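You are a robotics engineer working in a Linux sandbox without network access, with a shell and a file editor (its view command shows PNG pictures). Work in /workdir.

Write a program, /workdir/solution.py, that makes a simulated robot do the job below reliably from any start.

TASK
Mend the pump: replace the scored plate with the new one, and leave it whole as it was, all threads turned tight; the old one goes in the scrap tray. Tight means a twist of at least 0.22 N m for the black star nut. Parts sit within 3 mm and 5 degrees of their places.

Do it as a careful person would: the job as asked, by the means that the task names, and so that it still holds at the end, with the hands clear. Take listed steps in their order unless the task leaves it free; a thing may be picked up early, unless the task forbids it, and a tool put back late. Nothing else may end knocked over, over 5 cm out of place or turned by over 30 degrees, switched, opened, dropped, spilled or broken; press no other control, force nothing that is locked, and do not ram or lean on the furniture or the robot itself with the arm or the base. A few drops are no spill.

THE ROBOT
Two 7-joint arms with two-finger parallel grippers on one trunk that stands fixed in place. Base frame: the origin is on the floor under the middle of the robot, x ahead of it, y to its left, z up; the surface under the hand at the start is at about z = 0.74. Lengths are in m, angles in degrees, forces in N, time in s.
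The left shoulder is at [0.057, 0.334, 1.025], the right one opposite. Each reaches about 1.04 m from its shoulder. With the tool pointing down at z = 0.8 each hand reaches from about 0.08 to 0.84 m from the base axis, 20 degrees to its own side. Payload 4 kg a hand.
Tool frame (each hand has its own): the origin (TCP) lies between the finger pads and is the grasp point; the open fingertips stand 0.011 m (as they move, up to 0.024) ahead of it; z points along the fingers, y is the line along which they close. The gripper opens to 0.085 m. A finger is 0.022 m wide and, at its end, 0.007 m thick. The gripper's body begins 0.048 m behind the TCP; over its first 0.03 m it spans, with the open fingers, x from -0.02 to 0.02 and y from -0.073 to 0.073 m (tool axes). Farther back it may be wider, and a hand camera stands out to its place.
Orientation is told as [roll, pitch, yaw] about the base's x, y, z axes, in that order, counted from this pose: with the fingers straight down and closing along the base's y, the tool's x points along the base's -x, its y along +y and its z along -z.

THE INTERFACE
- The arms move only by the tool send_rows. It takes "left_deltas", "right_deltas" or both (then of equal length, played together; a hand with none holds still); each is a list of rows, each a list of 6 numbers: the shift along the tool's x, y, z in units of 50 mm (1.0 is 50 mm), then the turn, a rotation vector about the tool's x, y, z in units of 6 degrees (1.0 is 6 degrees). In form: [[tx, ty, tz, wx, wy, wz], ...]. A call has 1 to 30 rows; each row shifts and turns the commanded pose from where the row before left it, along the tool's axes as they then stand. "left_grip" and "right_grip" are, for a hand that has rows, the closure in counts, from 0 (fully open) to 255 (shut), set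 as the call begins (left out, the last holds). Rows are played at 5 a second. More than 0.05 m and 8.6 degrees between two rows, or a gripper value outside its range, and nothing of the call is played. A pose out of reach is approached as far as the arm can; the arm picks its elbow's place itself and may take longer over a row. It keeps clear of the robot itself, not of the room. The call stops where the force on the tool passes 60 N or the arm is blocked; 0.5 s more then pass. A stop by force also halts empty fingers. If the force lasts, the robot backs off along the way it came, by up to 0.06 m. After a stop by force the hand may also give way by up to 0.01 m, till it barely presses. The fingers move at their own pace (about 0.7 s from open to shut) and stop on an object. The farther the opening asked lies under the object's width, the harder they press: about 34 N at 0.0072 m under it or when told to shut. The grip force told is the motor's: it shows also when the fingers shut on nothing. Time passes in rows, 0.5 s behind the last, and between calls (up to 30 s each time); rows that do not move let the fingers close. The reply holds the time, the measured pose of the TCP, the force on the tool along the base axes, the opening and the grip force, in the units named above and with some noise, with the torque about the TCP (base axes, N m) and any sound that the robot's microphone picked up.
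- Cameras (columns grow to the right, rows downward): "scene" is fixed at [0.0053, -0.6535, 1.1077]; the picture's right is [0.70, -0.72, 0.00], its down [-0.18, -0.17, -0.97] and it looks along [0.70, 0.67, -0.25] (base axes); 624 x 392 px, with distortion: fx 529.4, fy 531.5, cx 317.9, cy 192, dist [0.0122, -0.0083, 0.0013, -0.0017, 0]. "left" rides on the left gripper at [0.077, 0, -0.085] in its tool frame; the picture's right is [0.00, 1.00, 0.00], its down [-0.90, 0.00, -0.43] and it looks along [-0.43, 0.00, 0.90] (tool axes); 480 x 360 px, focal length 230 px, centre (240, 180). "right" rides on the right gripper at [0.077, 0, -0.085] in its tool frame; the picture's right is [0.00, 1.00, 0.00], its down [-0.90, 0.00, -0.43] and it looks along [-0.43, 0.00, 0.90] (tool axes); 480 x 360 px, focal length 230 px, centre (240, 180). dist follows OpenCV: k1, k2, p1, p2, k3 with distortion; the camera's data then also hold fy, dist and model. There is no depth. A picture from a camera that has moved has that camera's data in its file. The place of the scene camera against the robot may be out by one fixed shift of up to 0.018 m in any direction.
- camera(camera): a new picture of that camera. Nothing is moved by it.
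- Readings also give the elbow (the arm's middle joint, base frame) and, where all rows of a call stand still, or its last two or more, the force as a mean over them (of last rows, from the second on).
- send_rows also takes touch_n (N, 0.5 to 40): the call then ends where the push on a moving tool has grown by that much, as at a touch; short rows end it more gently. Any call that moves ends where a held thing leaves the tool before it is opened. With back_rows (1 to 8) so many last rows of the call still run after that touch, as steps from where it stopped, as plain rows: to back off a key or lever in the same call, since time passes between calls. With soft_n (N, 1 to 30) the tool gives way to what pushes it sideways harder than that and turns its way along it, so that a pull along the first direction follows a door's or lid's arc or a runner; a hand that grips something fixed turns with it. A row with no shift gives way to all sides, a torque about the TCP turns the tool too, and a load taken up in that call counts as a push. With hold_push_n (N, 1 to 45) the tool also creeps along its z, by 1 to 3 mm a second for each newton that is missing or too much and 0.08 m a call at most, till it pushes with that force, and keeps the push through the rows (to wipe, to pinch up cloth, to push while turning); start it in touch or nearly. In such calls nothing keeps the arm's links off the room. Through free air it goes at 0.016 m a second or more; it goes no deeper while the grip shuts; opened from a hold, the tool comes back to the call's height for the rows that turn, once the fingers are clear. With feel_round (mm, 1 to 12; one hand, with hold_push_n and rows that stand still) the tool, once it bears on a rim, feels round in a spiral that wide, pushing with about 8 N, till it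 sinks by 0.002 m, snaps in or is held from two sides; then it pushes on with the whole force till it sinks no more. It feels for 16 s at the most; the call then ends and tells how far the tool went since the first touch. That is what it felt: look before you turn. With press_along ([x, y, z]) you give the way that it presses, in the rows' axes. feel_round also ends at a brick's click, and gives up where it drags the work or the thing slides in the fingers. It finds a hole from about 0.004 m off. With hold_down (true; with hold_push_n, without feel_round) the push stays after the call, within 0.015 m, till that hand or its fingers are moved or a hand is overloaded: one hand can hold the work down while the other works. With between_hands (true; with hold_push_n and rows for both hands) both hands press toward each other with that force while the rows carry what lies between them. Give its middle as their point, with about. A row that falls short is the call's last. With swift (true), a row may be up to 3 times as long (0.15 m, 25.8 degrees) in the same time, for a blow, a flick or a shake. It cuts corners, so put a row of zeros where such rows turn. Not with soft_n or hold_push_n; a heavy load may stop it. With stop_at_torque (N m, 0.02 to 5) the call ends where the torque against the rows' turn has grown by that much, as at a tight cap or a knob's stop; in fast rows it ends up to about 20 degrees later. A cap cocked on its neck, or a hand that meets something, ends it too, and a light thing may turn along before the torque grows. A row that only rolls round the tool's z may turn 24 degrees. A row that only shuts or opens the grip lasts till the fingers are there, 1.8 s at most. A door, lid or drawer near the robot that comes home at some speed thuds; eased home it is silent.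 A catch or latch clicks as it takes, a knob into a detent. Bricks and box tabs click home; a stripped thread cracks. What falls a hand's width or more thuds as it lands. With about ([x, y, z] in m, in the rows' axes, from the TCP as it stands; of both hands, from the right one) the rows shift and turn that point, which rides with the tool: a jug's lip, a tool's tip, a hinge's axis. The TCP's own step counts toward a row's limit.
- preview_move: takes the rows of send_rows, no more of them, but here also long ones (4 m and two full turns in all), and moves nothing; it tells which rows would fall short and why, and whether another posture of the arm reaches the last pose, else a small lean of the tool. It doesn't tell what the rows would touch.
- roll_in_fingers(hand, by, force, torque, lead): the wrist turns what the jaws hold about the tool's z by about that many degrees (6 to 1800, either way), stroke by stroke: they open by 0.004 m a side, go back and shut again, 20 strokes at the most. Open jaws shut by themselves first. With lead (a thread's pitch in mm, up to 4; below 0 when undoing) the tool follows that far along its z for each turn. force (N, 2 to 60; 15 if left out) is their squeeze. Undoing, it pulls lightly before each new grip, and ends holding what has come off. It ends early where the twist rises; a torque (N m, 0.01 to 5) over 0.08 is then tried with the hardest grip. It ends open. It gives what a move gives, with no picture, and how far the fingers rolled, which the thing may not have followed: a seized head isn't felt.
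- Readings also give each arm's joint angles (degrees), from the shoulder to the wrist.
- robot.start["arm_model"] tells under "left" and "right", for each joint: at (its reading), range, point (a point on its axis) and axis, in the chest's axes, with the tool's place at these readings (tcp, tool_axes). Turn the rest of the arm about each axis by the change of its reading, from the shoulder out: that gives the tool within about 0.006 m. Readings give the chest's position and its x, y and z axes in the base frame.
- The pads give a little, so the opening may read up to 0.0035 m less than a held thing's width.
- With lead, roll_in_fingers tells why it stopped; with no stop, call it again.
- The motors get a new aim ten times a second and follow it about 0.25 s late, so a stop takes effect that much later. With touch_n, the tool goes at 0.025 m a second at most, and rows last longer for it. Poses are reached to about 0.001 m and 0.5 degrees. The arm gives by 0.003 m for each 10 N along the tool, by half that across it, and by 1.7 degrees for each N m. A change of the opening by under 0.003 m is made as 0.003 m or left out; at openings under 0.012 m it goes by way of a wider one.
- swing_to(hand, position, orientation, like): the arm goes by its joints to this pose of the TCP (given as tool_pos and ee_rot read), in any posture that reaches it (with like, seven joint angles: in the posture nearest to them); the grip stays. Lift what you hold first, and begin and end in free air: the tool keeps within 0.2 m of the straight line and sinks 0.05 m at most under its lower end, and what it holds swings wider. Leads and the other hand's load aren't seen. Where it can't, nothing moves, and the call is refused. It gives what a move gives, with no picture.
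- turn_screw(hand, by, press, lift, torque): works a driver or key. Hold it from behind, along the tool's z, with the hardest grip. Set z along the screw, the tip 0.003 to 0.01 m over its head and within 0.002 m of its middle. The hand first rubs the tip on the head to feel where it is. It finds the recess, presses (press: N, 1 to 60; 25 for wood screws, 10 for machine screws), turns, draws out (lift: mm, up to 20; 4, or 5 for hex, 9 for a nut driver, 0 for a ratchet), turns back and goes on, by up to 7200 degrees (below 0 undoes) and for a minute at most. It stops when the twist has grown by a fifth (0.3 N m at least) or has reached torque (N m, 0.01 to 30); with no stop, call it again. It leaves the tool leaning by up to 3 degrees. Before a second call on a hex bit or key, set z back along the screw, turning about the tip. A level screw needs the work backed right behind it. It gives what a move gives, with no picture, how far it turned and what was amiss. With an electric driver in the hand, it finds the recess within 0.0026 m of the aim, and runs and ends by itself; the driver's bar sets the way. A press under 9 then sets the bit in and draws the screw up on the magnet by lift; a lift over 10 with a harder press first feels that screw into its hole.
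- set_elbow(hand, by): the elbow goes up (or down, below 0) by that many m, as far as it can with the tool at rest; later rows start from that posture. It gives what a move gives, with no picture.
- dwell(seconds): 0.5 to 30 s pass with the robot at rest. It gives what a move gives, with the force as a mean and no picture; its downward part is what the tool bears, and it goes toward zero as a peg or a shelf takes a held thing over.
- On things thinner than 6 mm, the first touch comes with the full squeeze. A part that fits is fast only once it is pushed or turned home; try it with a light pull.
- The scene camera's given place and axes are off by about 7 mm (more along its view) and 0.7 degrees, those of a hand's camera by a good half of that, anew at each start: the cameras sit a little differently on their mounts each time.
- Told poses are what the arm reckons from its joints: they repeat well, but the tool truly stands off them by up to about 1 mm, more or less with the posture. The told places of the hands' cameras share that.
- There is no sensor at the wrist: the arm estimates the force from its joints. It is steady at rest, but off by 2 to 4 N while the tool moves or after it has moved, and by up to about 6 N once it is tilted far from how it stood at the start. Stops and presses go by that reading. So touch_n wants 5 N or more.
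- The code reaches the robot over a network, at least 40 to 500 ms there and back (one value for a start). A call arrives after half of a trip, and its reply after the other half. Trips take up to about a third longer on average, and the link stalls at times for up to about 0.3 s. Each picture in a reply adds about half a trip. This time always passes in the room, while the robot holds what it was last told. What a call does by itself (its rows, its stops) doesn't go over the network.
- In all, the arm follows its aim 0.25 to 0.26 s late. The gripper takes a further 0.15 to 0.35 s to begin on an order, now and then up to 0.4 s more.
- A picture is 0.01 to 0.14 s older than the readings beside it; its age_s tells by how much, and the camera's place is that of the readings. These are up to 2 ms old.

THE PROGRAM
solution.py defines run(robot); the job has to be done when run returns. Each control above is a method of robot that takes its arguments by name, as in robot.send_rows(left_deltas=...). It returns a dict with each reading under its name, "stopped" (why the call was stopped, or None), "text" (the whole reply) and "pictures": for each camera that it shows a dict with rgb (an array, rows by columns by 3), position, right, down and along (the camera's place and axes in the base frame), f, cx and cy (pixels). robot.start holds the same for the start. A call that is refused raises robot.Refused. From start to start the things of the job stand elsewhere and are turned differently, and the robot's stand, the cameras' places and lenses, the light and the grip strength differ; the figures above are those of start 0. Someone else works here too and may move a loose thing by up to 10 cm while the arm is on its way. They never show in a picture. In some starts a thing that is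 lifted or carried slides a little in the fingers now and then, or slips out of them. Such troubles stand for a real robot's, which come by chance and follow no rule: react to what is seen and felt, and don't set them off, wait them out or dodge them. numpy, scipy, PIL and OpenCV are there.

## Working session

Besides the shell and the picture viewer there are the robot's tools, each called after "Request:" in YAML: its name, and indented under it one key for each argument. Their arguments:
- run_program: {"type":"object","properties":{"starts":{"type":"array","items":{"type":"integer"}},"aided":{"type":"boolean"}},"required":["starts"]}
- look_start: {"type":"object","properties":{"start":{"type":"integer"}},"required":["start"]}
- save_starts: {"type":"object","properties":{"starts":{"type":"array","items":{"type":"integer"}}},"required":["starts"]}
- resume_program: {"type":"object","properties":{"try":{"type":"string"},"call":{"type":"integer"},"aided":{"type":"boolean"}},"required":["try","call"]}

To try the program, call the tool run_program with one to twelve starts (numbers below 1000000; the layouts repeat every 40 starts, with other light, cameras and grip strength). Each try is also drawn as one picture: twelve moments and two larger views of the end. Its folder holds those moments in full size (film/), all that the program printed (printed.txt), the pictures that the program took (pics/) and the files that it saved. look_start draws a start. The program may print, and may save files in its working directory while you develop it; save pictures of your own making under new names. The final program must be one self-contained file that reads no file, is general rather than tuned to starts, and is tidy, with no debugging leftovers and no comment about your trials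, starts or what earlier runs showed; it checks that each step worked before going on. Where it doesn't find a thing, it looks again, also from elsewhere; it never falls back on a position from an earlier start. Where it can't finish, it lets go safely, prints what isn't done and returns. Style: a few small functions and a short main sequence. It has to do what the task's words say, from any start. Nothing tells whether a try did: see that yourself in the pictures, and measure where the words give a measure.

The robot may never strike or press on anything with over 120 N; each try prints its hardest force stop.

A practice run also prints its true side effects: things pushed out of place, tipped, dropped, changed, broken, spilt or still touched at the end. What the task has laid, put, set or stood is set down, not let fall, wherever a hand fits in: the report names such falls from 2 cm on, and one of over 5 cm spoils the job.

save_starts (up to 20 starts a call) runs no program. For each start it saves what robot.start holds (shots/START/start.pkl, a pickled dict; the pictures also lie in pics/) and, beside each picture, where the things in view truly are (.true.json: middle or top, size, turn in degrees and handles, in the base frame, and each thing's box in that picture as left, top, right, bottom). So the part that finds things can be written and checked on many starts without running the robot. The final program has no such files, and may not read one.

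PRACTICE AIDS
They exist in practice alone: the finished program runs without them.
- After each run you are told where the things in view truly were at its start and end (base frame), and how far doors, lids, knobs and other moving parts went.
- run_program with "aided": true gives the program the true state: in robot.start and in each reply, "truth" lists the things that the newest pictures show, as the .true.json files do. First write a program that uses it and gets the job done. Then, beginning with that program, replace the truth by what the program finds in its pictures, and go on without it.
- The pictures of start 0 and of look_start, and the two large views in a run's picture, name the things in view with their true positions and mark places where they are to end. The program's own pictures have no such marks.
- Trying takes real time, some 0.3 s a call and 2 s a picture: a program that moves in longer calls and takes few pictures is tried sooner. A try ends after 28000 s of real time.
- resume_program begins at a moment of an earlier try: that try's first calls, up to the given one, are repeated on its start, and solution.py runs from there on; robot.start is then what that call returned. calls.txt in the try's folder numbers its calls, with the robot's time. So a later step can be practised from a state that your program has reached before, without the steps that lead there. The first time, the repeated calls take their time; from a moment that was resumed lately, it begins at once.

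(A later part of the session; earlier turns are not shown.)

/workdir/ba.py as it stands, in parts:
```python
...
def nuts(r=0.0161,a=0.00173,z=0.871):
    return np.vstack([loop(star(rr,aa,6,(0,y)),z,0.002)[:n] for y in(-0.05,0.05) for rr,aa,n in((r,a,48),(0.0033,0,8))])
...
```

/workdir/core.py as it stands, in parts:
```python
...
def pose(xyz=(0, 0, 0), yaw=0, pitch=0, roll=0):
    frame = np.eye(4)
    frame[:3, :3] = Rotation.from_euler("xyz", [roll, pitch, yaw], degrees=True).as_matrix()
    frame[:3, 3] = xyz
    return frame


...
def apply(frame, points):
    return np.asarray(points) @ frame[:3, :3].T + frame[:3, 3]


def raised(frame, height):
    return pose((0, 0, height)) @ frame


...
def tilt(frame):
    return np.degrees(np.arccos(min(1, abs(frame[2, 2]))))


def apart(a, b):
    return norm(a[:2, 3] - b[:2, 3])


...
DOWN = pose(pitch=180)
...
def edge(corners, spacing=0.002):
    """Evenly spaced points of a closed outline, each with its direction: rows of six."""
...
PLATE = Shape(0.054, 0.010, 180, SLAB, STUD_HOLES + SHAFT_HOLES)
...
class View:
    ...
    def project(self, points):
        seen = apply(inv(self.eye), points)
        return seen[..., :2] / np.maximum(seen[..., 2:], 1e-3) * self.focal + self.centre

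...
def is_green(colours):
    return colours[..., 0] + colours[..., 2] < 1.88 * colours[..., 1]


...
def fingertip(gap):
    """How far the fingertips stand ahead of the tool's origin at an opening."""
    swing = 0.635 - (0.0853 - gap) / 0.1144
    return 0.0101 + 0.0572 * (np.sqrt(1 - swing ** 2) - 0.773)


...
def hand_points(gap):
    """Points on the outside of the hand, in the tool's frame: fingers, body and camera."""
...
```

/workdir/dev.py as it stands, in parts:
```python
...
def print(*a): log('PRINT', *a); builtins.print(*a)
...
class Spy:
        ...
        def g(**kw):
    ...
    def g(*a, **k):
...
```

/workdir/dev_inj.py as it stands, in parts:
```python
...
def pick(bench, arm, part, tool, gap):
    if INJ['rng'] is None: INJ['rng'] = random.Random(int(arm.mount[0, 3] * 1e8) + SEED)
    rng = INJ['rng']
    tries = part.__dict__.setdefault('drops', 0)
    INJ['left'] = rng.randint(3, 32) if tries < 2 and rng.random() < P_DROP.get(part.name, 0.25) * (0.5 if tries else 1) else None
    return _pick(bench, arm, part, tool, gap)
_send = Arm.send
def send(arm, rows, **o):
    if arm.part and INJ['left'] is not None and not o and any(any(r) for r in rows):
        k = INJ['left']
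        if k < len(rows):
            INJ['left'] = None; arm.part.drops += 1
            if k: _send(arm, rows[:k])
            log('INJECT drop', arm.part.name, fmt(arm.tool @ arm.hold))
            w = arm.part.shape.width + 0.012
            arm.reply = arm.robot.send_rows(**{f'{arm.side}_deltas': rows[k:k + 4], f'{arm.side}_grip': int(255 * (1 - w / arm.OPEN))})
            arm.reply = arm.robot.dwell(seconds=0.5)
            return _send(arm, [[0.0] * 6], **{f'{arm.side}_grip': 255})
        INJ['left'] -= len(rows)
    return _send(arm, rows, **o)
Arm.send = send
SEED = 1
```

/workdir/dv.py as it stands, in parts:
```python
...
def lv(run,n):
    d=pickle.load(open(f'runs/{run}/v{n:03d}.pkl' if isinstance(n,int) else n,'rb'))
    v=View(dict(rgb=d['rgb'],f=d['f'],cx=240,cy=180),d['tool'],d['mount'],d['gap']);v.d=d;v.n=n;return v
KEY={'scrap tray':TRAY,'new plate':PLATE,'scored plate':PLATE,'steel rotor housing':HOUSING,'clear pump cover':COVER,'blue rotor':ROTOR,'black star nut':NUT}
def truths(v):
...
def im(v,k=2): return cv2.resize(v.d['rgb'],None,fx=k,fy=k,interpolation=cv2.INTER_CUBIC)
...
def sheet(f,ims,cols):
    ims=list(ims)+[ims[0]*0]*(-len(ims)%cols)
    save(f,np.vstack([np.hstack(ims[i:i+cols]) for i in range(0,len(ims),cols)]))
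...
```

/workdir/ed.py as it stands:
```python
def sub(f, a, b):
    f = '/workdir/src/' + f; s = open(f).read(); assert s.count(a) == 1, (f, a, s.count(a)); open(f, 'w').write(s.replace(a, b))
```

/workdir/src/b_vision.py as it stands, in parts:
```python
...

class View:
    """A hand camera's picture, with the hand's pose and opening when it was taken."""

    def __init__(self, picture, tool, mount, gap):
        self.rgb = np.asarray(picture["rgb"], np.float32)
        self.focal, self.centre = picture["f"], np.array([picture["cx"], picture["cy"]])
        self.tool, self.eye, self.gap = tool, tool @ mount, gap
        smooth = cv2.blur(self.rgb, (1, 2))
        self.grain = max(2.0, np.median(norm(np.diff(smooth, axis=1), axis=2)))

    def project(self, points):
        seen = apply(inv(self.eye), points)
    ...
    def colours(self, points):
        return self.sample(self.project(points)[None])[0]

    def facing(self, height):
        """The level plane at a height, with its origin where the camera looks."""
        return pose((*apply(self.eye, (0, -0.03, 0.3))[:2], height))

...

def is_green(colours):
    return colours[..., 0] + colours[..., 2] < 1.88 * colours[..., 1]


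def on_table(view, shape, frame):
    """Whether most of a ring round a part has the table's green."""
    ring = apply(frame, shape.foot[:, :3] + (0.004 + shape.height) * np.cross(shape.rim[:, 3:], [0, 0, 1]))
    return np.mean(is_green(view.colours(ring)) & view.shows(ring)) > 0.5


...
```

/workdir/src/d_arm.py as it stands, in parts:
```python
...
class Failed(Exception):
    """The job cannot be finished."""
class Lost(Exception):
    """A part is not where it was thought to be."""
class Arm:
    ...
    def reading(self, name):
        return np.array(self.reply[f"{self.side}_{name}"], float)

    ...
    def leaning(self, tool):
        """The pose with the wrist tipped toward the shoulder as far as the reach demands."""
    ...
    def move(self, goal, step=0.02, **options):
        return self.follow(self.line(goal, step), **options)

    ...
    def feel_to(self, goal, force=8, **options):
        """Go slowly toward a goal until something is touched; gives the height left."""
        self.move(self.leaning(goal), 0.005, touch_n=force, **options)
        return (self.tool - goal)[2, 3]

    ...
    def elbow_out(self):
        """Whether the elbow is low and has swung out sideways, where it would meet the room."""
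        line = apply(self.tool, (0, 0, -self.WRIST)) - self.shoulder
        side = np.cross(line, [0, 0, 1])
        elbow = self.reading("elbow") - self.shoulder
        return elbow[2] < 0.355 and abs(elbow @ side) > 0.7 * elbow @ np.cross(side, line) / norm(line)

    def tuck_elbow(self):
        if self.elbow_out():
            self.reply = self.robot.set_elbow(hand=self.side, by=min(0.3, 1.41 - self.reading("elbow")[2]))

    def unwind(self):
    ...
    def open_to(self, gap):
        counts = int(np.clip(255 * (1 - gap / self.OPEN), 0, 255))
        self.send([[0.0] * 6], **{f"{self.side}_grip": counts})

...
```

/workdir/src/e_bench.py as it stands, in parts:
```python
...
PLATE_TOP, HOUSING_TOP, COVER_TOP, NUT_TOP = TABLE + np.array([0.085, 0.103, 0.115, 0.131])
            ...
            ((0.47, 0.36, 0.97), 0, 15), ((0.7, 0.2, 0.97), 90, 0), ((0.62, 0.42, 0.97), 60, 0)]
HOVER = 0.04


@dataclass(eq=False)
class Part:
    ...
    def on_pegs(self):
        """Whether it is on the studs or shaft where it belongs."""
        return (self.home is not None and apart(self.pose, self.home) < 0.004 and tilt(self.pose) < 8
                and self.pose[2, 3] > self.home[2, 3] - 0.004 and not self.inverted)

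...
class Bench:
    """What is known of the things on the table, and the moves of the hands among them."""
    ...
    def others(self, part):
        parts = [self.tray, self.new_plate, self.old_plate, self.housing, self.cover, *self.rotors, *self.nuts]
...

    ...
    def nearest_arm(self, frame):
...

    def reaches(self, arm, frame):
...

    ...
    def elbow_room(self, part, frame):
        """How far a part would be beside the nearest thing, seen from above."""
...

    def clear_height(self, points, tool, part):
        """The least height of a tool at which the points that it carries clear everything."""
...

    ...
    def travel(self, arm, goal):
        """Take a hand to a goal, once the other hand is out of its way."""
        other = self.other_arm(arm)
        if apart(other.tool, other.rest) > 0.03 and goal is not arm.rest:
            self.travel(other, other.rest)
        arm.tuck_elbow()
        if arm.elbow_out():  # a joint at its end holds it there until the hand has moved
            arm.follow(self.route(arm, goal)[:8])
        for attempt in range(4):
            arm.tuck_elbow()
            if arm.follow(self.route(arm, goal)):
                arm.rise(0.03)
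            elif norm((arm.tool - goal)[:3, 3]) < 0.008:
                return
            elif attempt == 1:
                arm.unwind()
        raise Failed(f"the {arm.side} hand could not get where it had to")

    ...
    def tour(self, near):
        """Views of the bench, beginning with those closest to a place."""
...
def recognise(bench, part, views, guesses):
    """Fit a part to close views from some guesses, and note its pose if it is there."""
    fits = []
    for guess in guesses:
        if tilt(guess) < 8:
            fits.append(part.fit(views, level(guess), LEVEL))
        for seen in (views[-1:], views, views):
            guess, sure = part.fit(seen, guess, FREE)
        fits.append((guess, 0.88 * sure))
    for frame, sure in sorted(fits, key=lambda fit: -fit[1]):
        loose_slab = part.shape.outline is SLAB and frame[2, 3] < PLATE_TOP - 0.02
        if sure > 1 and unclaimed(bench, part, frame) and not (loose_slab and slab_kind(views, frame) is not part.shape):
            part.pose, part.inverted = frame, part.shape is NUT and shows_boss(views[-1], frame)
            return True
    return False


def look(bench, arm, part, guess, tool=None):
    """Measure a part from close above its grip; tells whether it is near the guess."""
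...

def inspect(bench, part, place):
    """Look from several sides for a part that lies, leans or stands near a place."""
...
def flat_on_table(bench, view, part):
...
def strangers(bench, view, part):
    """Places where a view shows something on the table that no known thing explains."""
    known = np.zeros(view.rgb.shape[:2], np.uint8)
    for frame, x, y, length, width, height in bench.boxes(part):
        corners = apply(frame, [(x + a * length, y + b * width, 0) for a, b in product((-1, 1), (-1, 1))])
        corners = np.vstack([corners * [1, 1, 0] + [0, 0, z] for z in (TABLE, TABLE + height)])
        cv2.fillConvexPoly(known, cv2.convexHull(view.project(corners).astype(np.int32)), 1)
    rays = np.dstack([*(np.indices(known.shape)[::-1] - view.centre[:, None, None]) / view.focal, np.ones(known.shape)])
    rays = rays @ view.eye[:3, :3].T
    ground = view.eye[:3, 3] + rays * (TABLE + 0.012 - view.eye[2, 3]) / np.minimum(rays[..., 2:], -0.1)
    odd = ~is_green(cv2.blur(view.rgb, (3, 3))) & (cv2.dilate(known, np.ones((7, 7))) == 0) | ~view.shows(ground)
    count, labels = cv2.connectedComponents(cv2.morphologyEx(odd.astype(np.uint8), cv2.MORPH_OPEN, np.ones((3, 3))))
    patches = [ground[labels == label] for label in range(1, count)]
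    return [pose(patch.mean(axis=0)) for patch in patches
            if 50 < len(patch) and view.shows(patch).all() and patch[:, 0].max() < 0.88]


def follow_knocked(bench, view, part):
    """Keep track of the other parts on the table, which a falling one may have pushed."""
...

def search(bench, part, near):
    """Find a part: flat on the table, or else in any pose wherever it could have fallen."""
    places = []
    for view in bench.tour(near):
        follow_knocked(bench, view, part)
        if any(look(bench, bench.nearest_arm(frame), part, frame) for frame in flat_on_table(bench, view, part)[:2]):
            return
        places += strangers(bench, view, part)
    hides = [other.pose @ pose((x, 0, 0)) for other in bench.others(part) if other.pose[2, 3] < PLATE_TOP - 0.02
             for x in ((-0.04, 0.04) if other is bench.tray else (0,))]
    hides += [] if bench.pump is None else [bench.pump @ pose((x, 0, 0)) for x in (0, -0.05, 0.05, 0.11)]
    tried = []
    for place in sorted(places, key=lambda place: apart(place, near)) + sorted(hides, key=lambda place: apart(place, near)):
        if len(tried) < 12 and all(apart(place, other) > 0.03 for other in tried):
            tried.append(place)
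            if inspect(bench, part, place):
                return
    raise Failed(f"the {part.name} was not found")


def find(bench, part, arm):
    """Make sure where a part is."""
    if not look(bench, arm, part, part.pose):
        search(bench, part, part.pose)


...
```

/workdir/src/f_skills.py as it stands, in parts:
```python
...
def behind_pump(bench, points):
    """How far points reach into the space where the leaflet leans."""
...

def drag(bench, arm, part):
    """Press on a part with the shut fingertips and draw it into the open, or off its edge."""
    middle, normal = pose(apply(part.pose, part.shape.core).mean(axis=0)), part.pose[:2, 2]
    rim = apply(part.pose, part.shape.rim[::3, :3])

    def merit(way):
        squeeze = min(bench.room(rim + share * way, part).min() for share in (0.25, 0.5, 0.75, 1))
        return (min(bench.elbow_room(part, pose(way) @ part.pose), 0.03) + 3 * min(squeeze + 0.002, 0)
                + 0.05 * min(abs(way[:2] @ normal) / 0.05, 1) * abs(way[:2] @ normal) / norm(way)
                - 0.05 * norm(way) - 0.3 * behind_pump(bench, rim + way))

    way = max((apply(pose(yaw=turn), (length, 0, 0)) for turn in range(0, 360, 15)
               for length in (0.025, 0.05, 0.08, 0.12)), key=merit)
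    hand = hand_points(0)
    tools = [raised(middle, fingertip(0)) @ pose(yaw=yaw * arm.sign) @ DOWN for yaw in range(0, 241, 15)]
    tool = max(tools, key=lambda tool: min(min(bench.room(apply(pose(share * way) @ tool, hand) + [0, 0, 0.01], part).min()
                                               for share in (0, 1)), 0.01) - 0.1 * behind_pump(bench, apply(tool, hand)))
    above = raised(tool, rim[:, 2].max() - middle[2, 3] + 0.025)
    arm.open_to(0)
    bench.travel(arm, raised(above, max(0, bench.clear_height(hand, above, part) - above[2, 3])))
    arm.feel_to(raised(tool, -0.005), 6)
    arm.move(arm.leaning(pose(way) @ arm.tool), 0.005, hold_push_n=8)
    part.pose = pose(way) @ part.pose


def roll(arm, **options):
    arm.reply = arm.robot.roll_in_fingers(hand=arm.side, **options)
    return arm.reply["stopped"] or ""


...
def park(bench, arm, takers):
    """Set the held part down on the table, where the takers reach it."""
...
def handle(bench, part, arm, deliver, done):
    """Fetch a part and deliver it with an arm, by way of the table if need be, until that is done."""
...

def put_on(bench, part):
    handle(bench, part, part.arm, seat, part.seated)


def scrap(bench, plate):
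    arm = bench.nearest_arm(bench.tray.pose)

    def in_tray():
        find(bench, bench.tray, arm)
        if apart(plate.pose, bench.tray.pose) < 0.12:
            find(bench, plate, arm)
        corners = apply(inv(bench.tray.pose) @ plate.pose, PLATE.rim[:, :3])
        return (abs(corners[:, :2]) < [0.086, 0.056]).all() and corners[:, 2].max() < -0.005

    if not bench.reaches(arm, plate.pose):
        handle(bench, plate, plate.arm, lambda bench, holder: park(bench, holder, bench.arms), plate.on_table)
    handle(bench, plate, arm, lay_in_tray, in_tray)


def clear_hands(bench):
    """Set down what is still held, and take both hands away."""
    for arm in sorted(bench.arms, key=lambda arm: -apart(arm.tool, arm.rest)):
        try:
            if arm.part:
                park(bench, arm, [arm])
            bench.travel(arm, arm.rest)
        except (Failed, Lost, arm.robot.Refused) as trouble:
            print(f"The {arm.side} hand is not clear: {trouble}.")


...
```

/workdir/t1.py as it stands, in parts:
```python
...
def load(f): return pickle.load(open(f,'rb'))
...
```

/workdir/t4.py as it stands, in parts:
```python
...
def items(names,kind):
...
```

```bash
cd /workdir && cat > t12.py <<'E'
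from dv import *
import collections
got=collections.defaultdict(list)
for f in sorted(glob.glob('runs/02[3]_start*/v*.pkl')+glob.glob('runs/014_start*/v*.pkl')):
    d=pickle.load(open(f,'rb'))
    for t in d['truth'] or []:
        if t['name'] in KEY and t['name'] not in('scrap tray','black star nut') and t['centre'][2]<.765 and (t['tilt']>165 or t['tilt']<1):
            r=norm(np.array(t['centre'])-d['tool'][:3,3])
            if r<0.07 and d['gap']>.08: got[t['name'],t['tilt']>90].append((f,t))
ims=[]
print({k:len(v) for k,v in got.items()})
for n in sorted({k[0] for k in got if k[1]}):
    f,t=got[n,True][0]; same=[g for g in got[n,False] if g[0].split('/')[1]==f.split('/')[1]] or got[n,False]
    for f,t in ((f,t),same[0]):
        v=lv('',f);u=v.project(np.array(t['centre'])).astype(int);h=40 if 'rotor'==n[-5:] else 110
        c=np.pad(v.d['rgb'],((120,120),(120,120),(0,0)))[u[1]+120-h:u[1]+120+h,u[0]+120-h:u[0]+120+h]
        c=cv2.resize(c,(440,440),interpolation=cv2.INTER_CUBIC);cv2.putText(c,f"{n} {t['tilt']}",(4,16),0,.55,(255,255,0));ims.append(c)
sheet('v/a.png',ims,4)
E
python3 t12.py
```

```text
{('new plate', False): 37, ('steel rotor housing', True): 4, ('clear pump cover', True): 2, ('steel rotor housing', False): 19, ('blue rotor', False): 38, ('scored plate', True): 1, ('blue rotor', True): 5, ('clear pump cover', False): 15, ('scored plate', False): 15, ('new plate', True): 2}
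```

View /workdir/v/a.png

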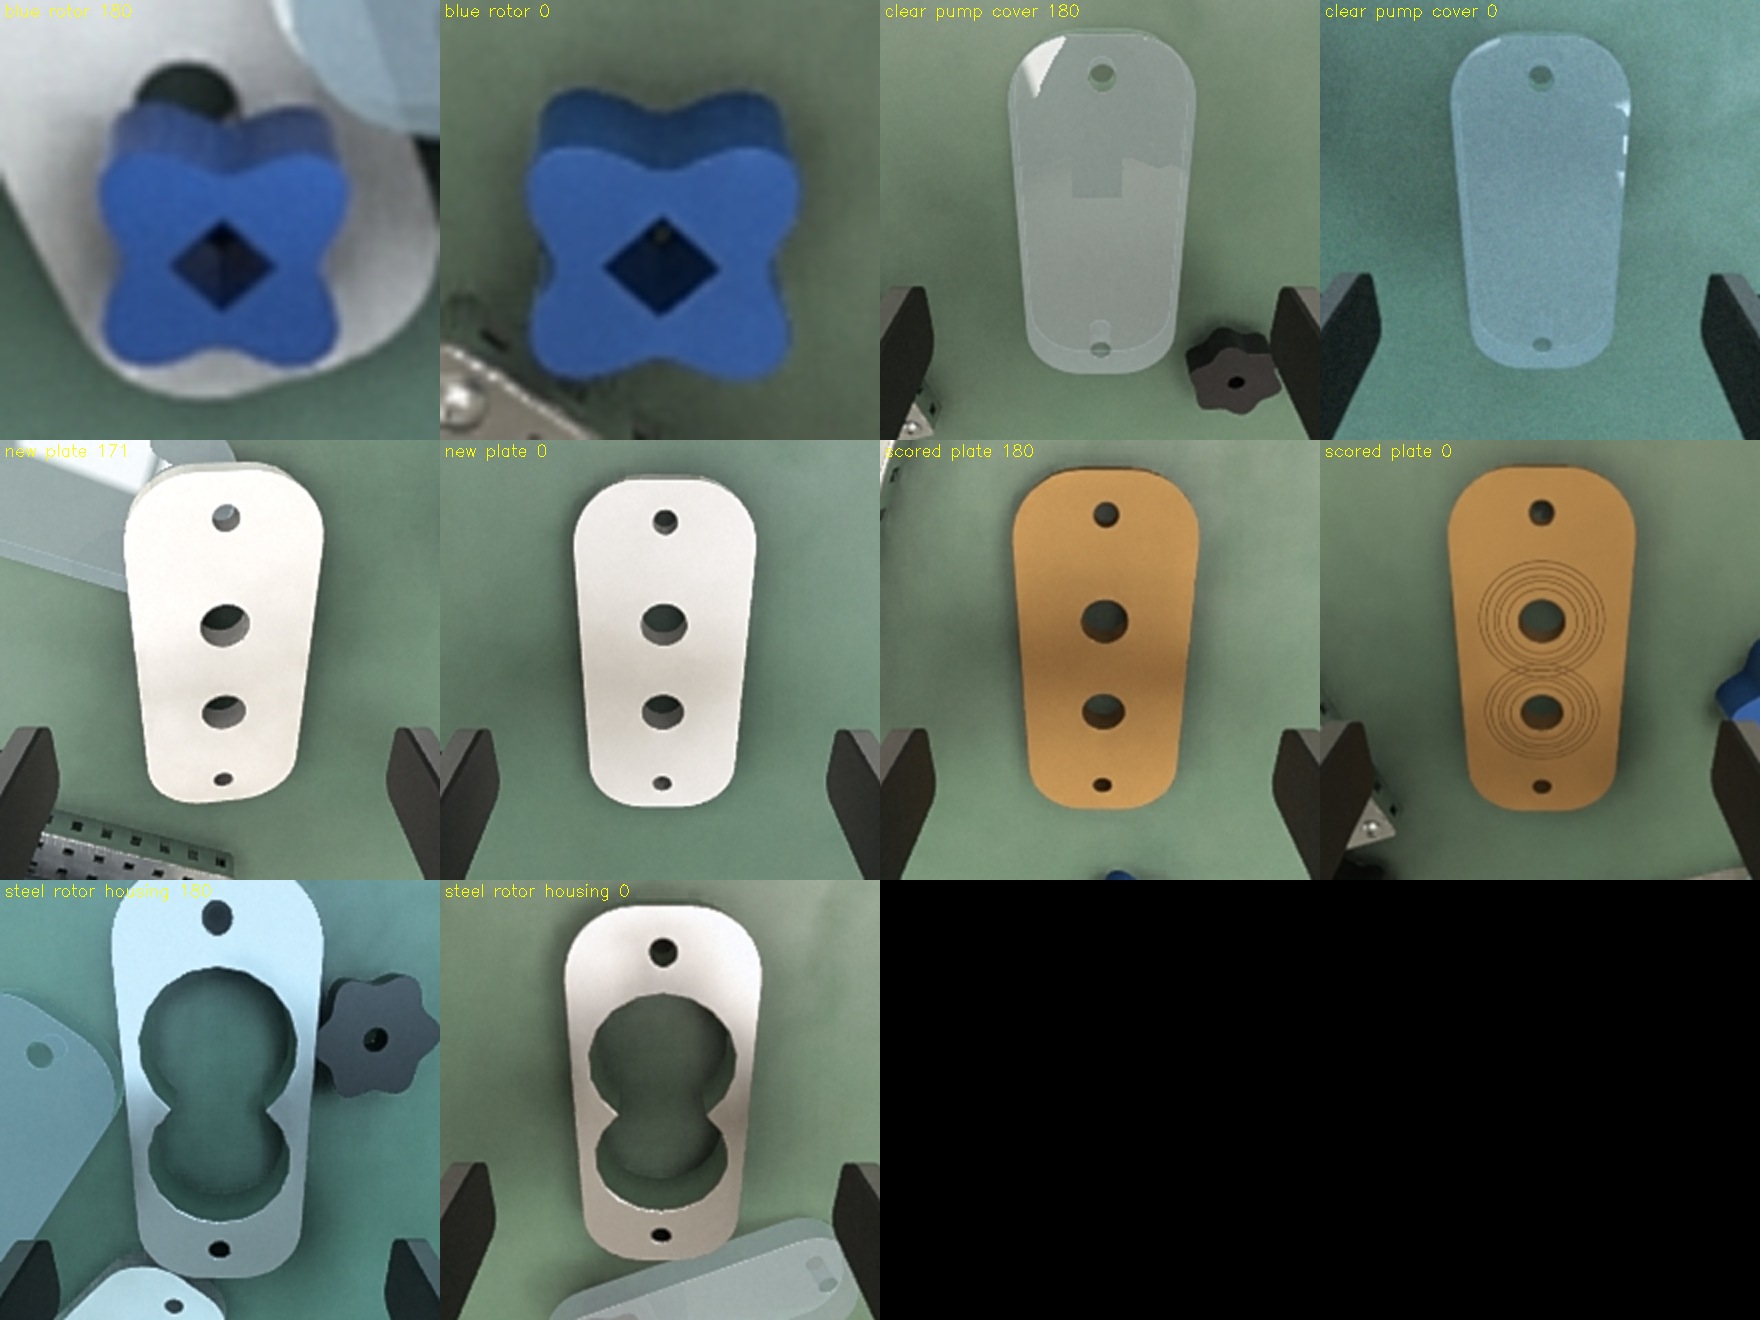

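```bash
cd /workdir && cat > t13.py <<'E'
from dv import *
ims=[]
for run,n in (('023_start17',16),('023_start17',22),('023_start8',14),('023_start9',19),('023_start6',72),('023_start13',45)):
    v=lv(run,n); c=cv2.blur(v.rgb,(3,3)); g=is_green(c)
    r=(c[...,0]+c[...,2])/c[...,1]
    ims+=[im(v,1),(np.dstack([g*255,np.clip((r-1.4)*400,0,255),0*r])).astype(np.uint8)]
    print(run,n,np.percentile(r[g],[5,25,50,75,95]),np.percentile(c[...,1][g],[5,50,95]))
sheet('v/a.png',ims,4)
E
python3 t13.py
```

```text
023_start17 16 [1.56 1.6  1.71 1.85 1.87] [ 35.56 146.56 227.44]
023_start17 22 [1.7  1.74 1.76 1.8  1.85] [ 64.78 164.67 187.33]
023_start8 14 [1.61 1.64 1.67 1.7  1.78] [ 75.56 134.56 167.44]
023_start9 19 [1.62 1.64 1.67 1.72 1.78] [ 89.78 123.33 146.78]
023_start6 72 [1.61 1.64 1.66 1.71 1.82] [ 35.78 122.44 149.11]
023_start13 45 [1.67 1.7  1.72 1.75 1.85] [ 21.67 121.22 137.22]
```

View /workdir/v/a.png

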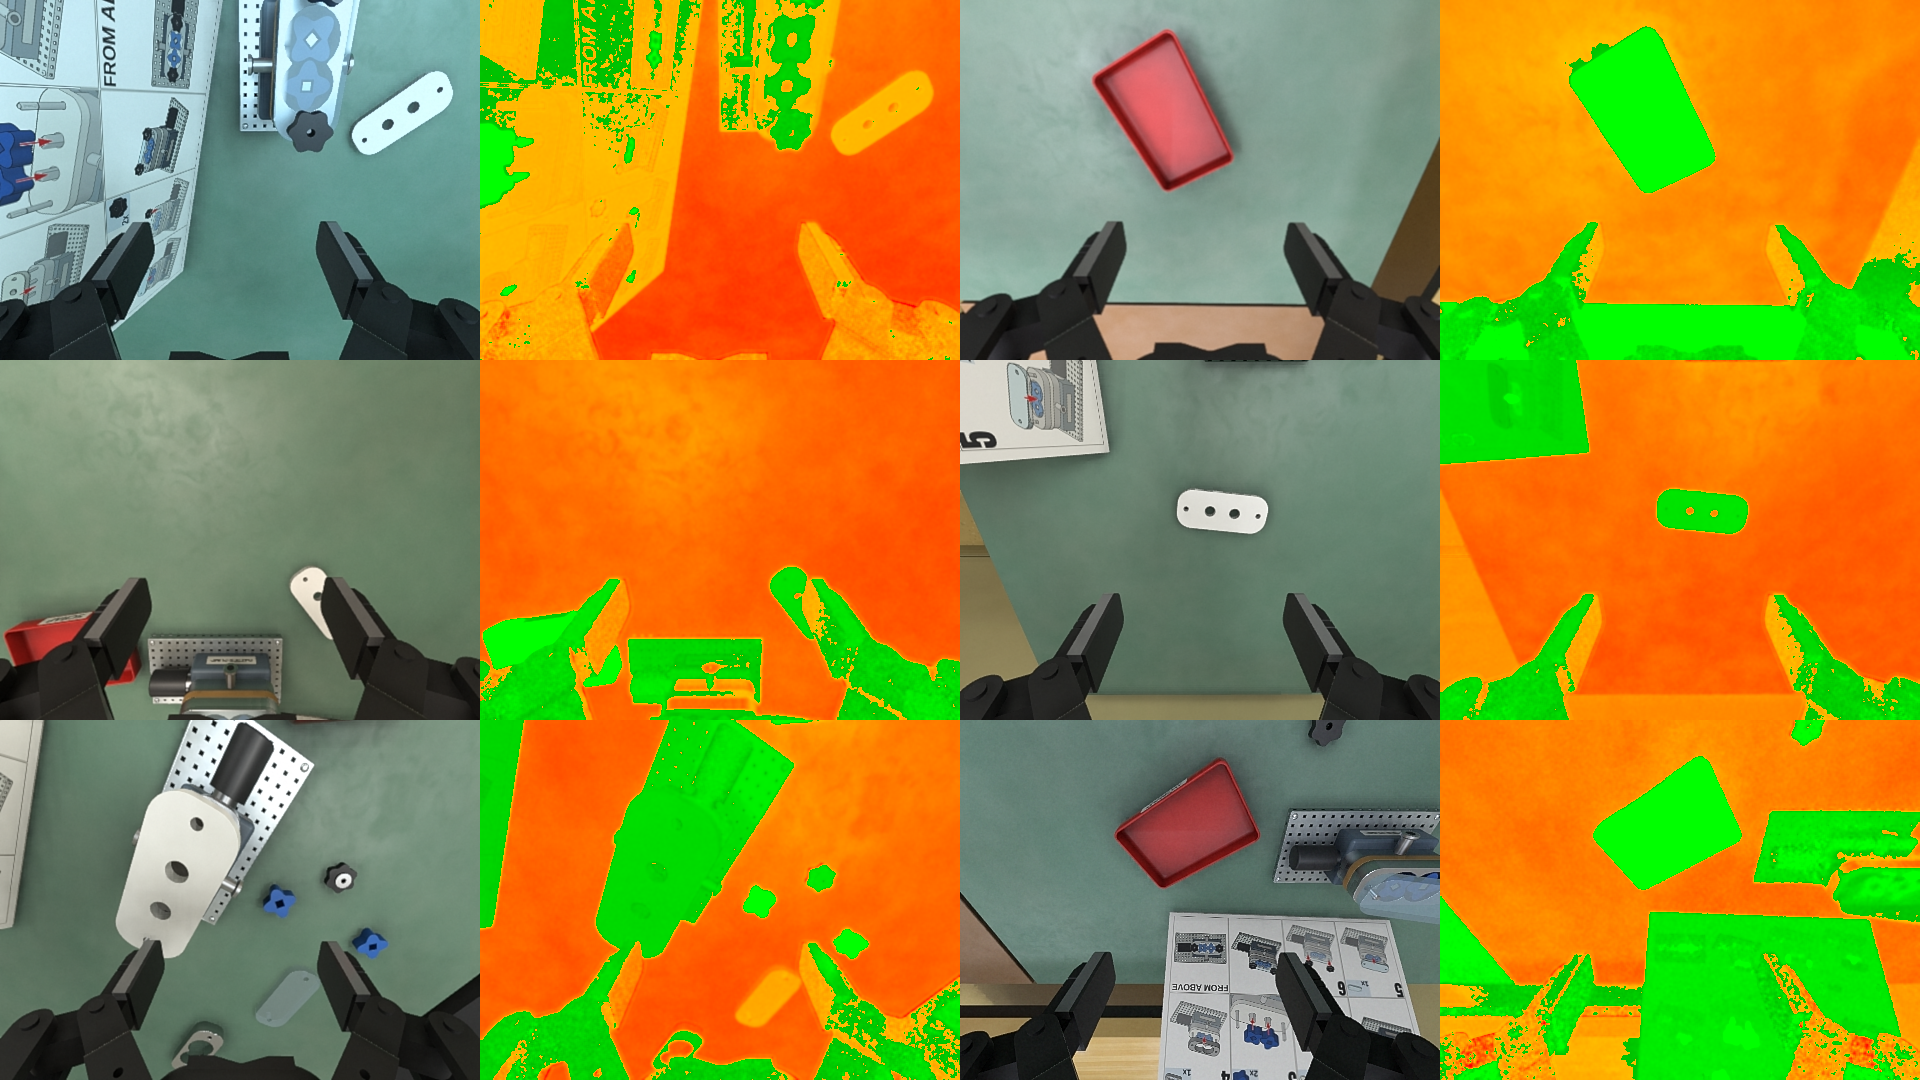

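```bash
cd /workdir && python3 - <<'E'
from ed import sub
# table colour relative to the picture
sub('b_vision.py','''        self.grain = max(2.0, np.median(norm(np.diff(smooth, axis=1), axis=2)))
''','''        self.grain = max(2.0, np.median(norm(np.diff(smooth, axis=1), axis=2)))
        self.table_green = np.percentile(greenness(cv2.blur(self.rgb, (5, 5))), 75)
''')
sub('b_vision.py','''    def facing(self, height):''','''    def is_table(self, colours):
        return greenness(colours) > self.table_green - 0.16

    def facing(self, height):''')
sub('b_vision.py','''def is_green(colours):
    return colours[..., 0] + colours[..., 2] < 1.88 * colours[..., 1]


''','')
sub('b_vision.py','''class View:''','''def greenness(colours):
    return 2 - (colours[..., 0] + colours[..., 2] + 4) / (abs(colours[..., 1]) + 2)


class View:''')
sub('b_vision.py','np.mean(is_green(view.colours(ring))','np.mean(view.is_table(view.colours(ring))')
sub('e_bench.py','~is_green(cv2.blur(view.rgb, (3, 3)))','~view.is_table(cv2.blur(view.rgb, (3, 3)))')
s=open('src/e_bench.py').read()
i=s.index('def search('); j=s.index('def find(')
s=s[:i]+'''def hiding_places(bench, part):
    """Places on the pump, in the tray and on other parts, where a fallen part is hard to make out."""
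    places = [] if bench.pump is None else [bench.pump @ pose((x, 0, 0)) for x in (0, -0.05, 0.05, 0.11)]
    return places + [other.pose @ pose((x, 0, 0)) for other in bench.others(part) if other.pose[2, 3] < LOOSE
                     for x in ((-0.04, 0.04) if other is bench.tray else (0,))]


def nearest(places, near, count):
    """Some distinct places, the nearest first."""
    chosen = []
    for place in sorted(places, key=lambda place: apart(place, near)):
        if all(apart(place, other) > 0.03 for other in chosen):
            chosen.append(place)
    return chosen[:count]


def search(bench, part, near):
    """Find a part: flat on the table, or else in any pose wherever it could have fallen."""
    seen = []
    for view in bench.tour(near):
        follow_knocked(bench, view, part)
        if any(look(bench, bench.nearest_arm(frame), part, frame) for frame in flat_on_table(bench, view, part)[:2]):
            return
        seen += strangers(bench, view, part)
    hidden = nearest(hiding_places(bench, part), near, 12)
    likely = [place for place in hidden if apart(place, near) < 0.02]
    if not any(inspect(bench, part, place) for place in likely + nearest(seen, near, 6) + hidden[len(likely):]):
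        raise Failed(f"the {part.name} was not found")


'''+s[j:]
s=s.replace("frame[2, 3] < PLATE_TOP - 0.02","frame[2, 3] < LOOSE").replace("HOVER = 0.04\n","HOVER = 0.04\nLOOSE = PLATE_TOP - 0.02  # a part whose top is lower is not on the pump\n")
open('src/e_bench.py','w').write(s)

sub('d_arm.py','''is low and has swung out sideways''','''has swung out sideways''')
sub('d_arm.py','return elbow[2] < 0.355 and abs(elbow','return abs(elbow')
sub('d_arm.py','''        if self.elbow_out():
            self.reply = self.robot.set_elbow(hand=self.side, by=min(0.3, 1.41 - self.reading("elbow")[2]))
''','''        """Raise an elbow that is out, but not so far that it passes over the shoulder."""
        lift = min(0.3, 1.42 - self.reading("elbow")[2])
        if self.elbow_out() and lift > 0.01:
            self.reply = self.robot.set_elbow(hand=self.side, by=lift)
''')
sub('e_bench.py','# a joint at its end holds it there until the hand has moved','# it may only come in once the hand has moved')

s=open('src/f_skills.py').read()
i=s.index('def drag('); j=s.index('def roll(')
s=s[:i]+'''def way_out(bench, part):
    """The shift along the table that frees a part best, and tips it if it is on edge."""
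    rim, normal = apply(part.pose, part.shape.rim[::3, :3]), part.pose[:2, 2]

    def merit(way):
        squeeze = min(bench.room(rim + share * way, part).min() for share in (0.25, 0.5, 0.75, 1))
        return (min(bench.elbow_room(part, pose(way) @ part.pose), 0.03) + 3 * min(squeeze + 0.002, 0)
                + min(abs(way[:2] @ normal), 0.05) * abs(way[:2] @ normal) / norm(way)
                - 0.05 * norm(way) - 0.3 * behind_pump(bench, rim + way))

    ways = product(range(0, 360, 15), (0.025, 0.05, 0.08, 0.12))
    return max((apply(pose(yaw=turn), (length, 0, 0)) for turn, length in ways), key=merit)


def drag(bench, arm, part):
    """With the shut fingertips, press on a part and draw it into the open, or push it off its edge."""
    way, hand = way_out(bench, part), hand_points(0)
    top = apply(part.pose, part.shape.rim[:, :3])[:, 2].max()
    tip, stroke, press = apply(part.pose, part.shape.core).mean(axis=0) - [0, 0, 0.005], way, {"hold_push_n": 8}
    run_up = np.append(tip[:2], top - 0.007) - 0.03 * way / norm(way)
    if tilt(part.pose) > 80 and bench.room(run_up + hand * [1, 1, -1] + [0, 0, fingertip(0)], part).min() > 0.003:
        tip, stroke, press = run_up, 0.06 * way / norm(way), {}

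    def merit(tool):
        points = apply(tool, hand) + [0, 0, 0.015]
        room = bench.room(np.vstack([points, points + stroke]), part).min()
        return min(room, 0.01) - 0.1 * behind_pump(bench, points)

    tool = max((pose(tip + [0, 0, fingertip(0)], yaw * arm.sign) @ DOWN for yaw in range(0, 241, 15)), key=merit)
    above = raised(tool, top + 0.025 - tip[2])
    arm.open_to(0)
    bench.travel(arm, raised(above, max(0, bench.clear_height(hand, above, part) - above[2, 3])))
    arm.feel_to(tool, 6)
    arm.move(arm.leaning(pose(stroke) @ arm.tool), 0.005, **press)
    part.pose = pose(way) @ part.pose


'''+s[j:]
i=s.index('def scrap('); j=s.index('def clear_hands(')
s=s[:i]+'''def in_tray(bench, plate):
    """Look at the tray; tells whether the plate lies in it."""
    arm = bench.nearest_arm(bench.tray.pose)
    was_near = apart(plate.pose, bench.tray.pose) < 0.12
    find(bench, bench.tray, arm)
    if was_near:
        find(bench, plate, arm)
    corners = apply(inv(bench.tray.pose) @ plate.pose, PLATE.rim[:, :3])
    return (abs(corners[:, :2]) < [0.086, 0.056]).all() and corners[:, 2].max() < -0.005


def scrap(bench, plate):
    arm = bench.nearest_arm(bench.tray.pose)
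    if not bench.reaches(arm, plate.pose):
        handle(bench, plate, plate.arm, lambda bench, holder: park(bench, holder, bench.arms), plate.on_table)
    handle(bench, plate, arm, lay_in_tray, lambda: in_tray(bench, plate))


'''+s[j:]
s=s.replace('''            put_on(bench, part)
        print(''','''            put_on(bench, part)
        if not in_tray(bench, bench.old_plate):
            scrap(bench, bench.old_plate)
        print(''')
open('src/f_skills.py','w').write(s)
E
sed -i 's/SEED = 1/SEED = 2/; s/rng.randint(3, 32)/rng.randint(5, 30)/' dev_inj.py
python3 - <<'E'
s=open('/workdir/dev_inj.py').read()
s=s.replace("""            return _send(arm, [[0.0] * 6], **{f'{arm.side}_grip': 255})""","""            if arm.part.on_pegs() and arm.tool[2, 3] - arm.part.pose[2, 3] < 0.03:
                arm.part.pose = arm.tool @ arm.hold; arm.part = None
                raise Lost('injected, over its pegs')
            return _send(arm, [[0.0] * 6], **{f'{arm.side}_grip': 255})""")
open('/workdir/dev_inj.py','w').write(s)
E
./build.sh dev.py dev_inj.py; python3 t9.py 31 | cut -c1-150 | head -8; cat > t14.py <<'E'
from dv import *
class R: start={}
L=pickle.load(open('layouts.pkl','rb'))
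for st,ns in ((17,range(14,26)),(8,range(14,26))):
    b=Bench(R); l=L[st]
    b.pump=pose(np.array(l['scored plate']['centre'])*[1,1,0]+[0,0,NUT_TOP],-90)
    for part, top in ((b.old_plate, PLATE_TOP), (b.housing, HOUSING_TOP), (b.cover, COVER_TOP)):
        part.pose = part.home = raised(b.pump, top - NUT_TOP)
    for n,x in zip(b.nuts,(.05,-.05)): n.pose=b.pump@pose((x,0,0))
    for p,k in ((b.tray,'scrap tray'),(b.new_plate,'new plate')): p.pose=pose(np.array(l[k]['centre'])+[0,0,p.shape.height/2],l[k]['yaw'])
    print(st,[(n,[(f[:2,3]*1e3).round().tolist() for f in strangers(b,lv(f'023_start{st}',n),b.nuts[0])]) for n in ns])
E
python3 t14.py
```

```text
31 plate [0.589, 0.165, 0.745] tray [0.696, -0.129, 0.755] 12
   l [0.63 0.06] plate [[573.0, 216.0]] tray [[698.0, -130.0]] str [[697.0, -136.0]] 3.4s
   l [0.47 0.1 ] plate [[573.0, 217.0], [462.0, -20.0], [567.0, 389.0]] tray [] str [[381.0, 200.0], [381.0, 338.0], [461.0, -14.0], [461.0, 141.0], [
   l [0.7 0.2] plate [[571.0, 219.0]] tray [] str [[458.0, 142.0], [574.0, 213.0], [458.0, 264.0]] 2.6s
   l [0.63 0.26] plate [[573.0, 217.0], [564.0, 384.0]] tray [] str [] 2.5s
   l [0.47 0.36] plate [[573.0, 217.0], [567.0, 381.0]] tray [] str [[381.0, 201.0], [381.0, 339.0], [461.0, 140.0], [462.0, 261.0], [564.0, 379.0]] 3
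   l [0.66 0.44] plate [[560.0, 382.0]] tray [] str [] 2.6s
   r [ 0.63 -0.06] plate [] tray [[696.0, -129.0]] str [[695.0, -134.0]] 3.1s
17 [(14, []), (15, []), (16, []), (17, []), (18, []), (19, []), (20, []), (21, []), (22, []), (23, []), (24, []), (25, [])]
8 [(14, []), (15, []), (16, [[323.0, 227.0], [354.0, 264.0]]), (17, []), (18, []), (19, []), (20, []), (21, []), (22, []), (23, []), (24, []), (25, [])]
```

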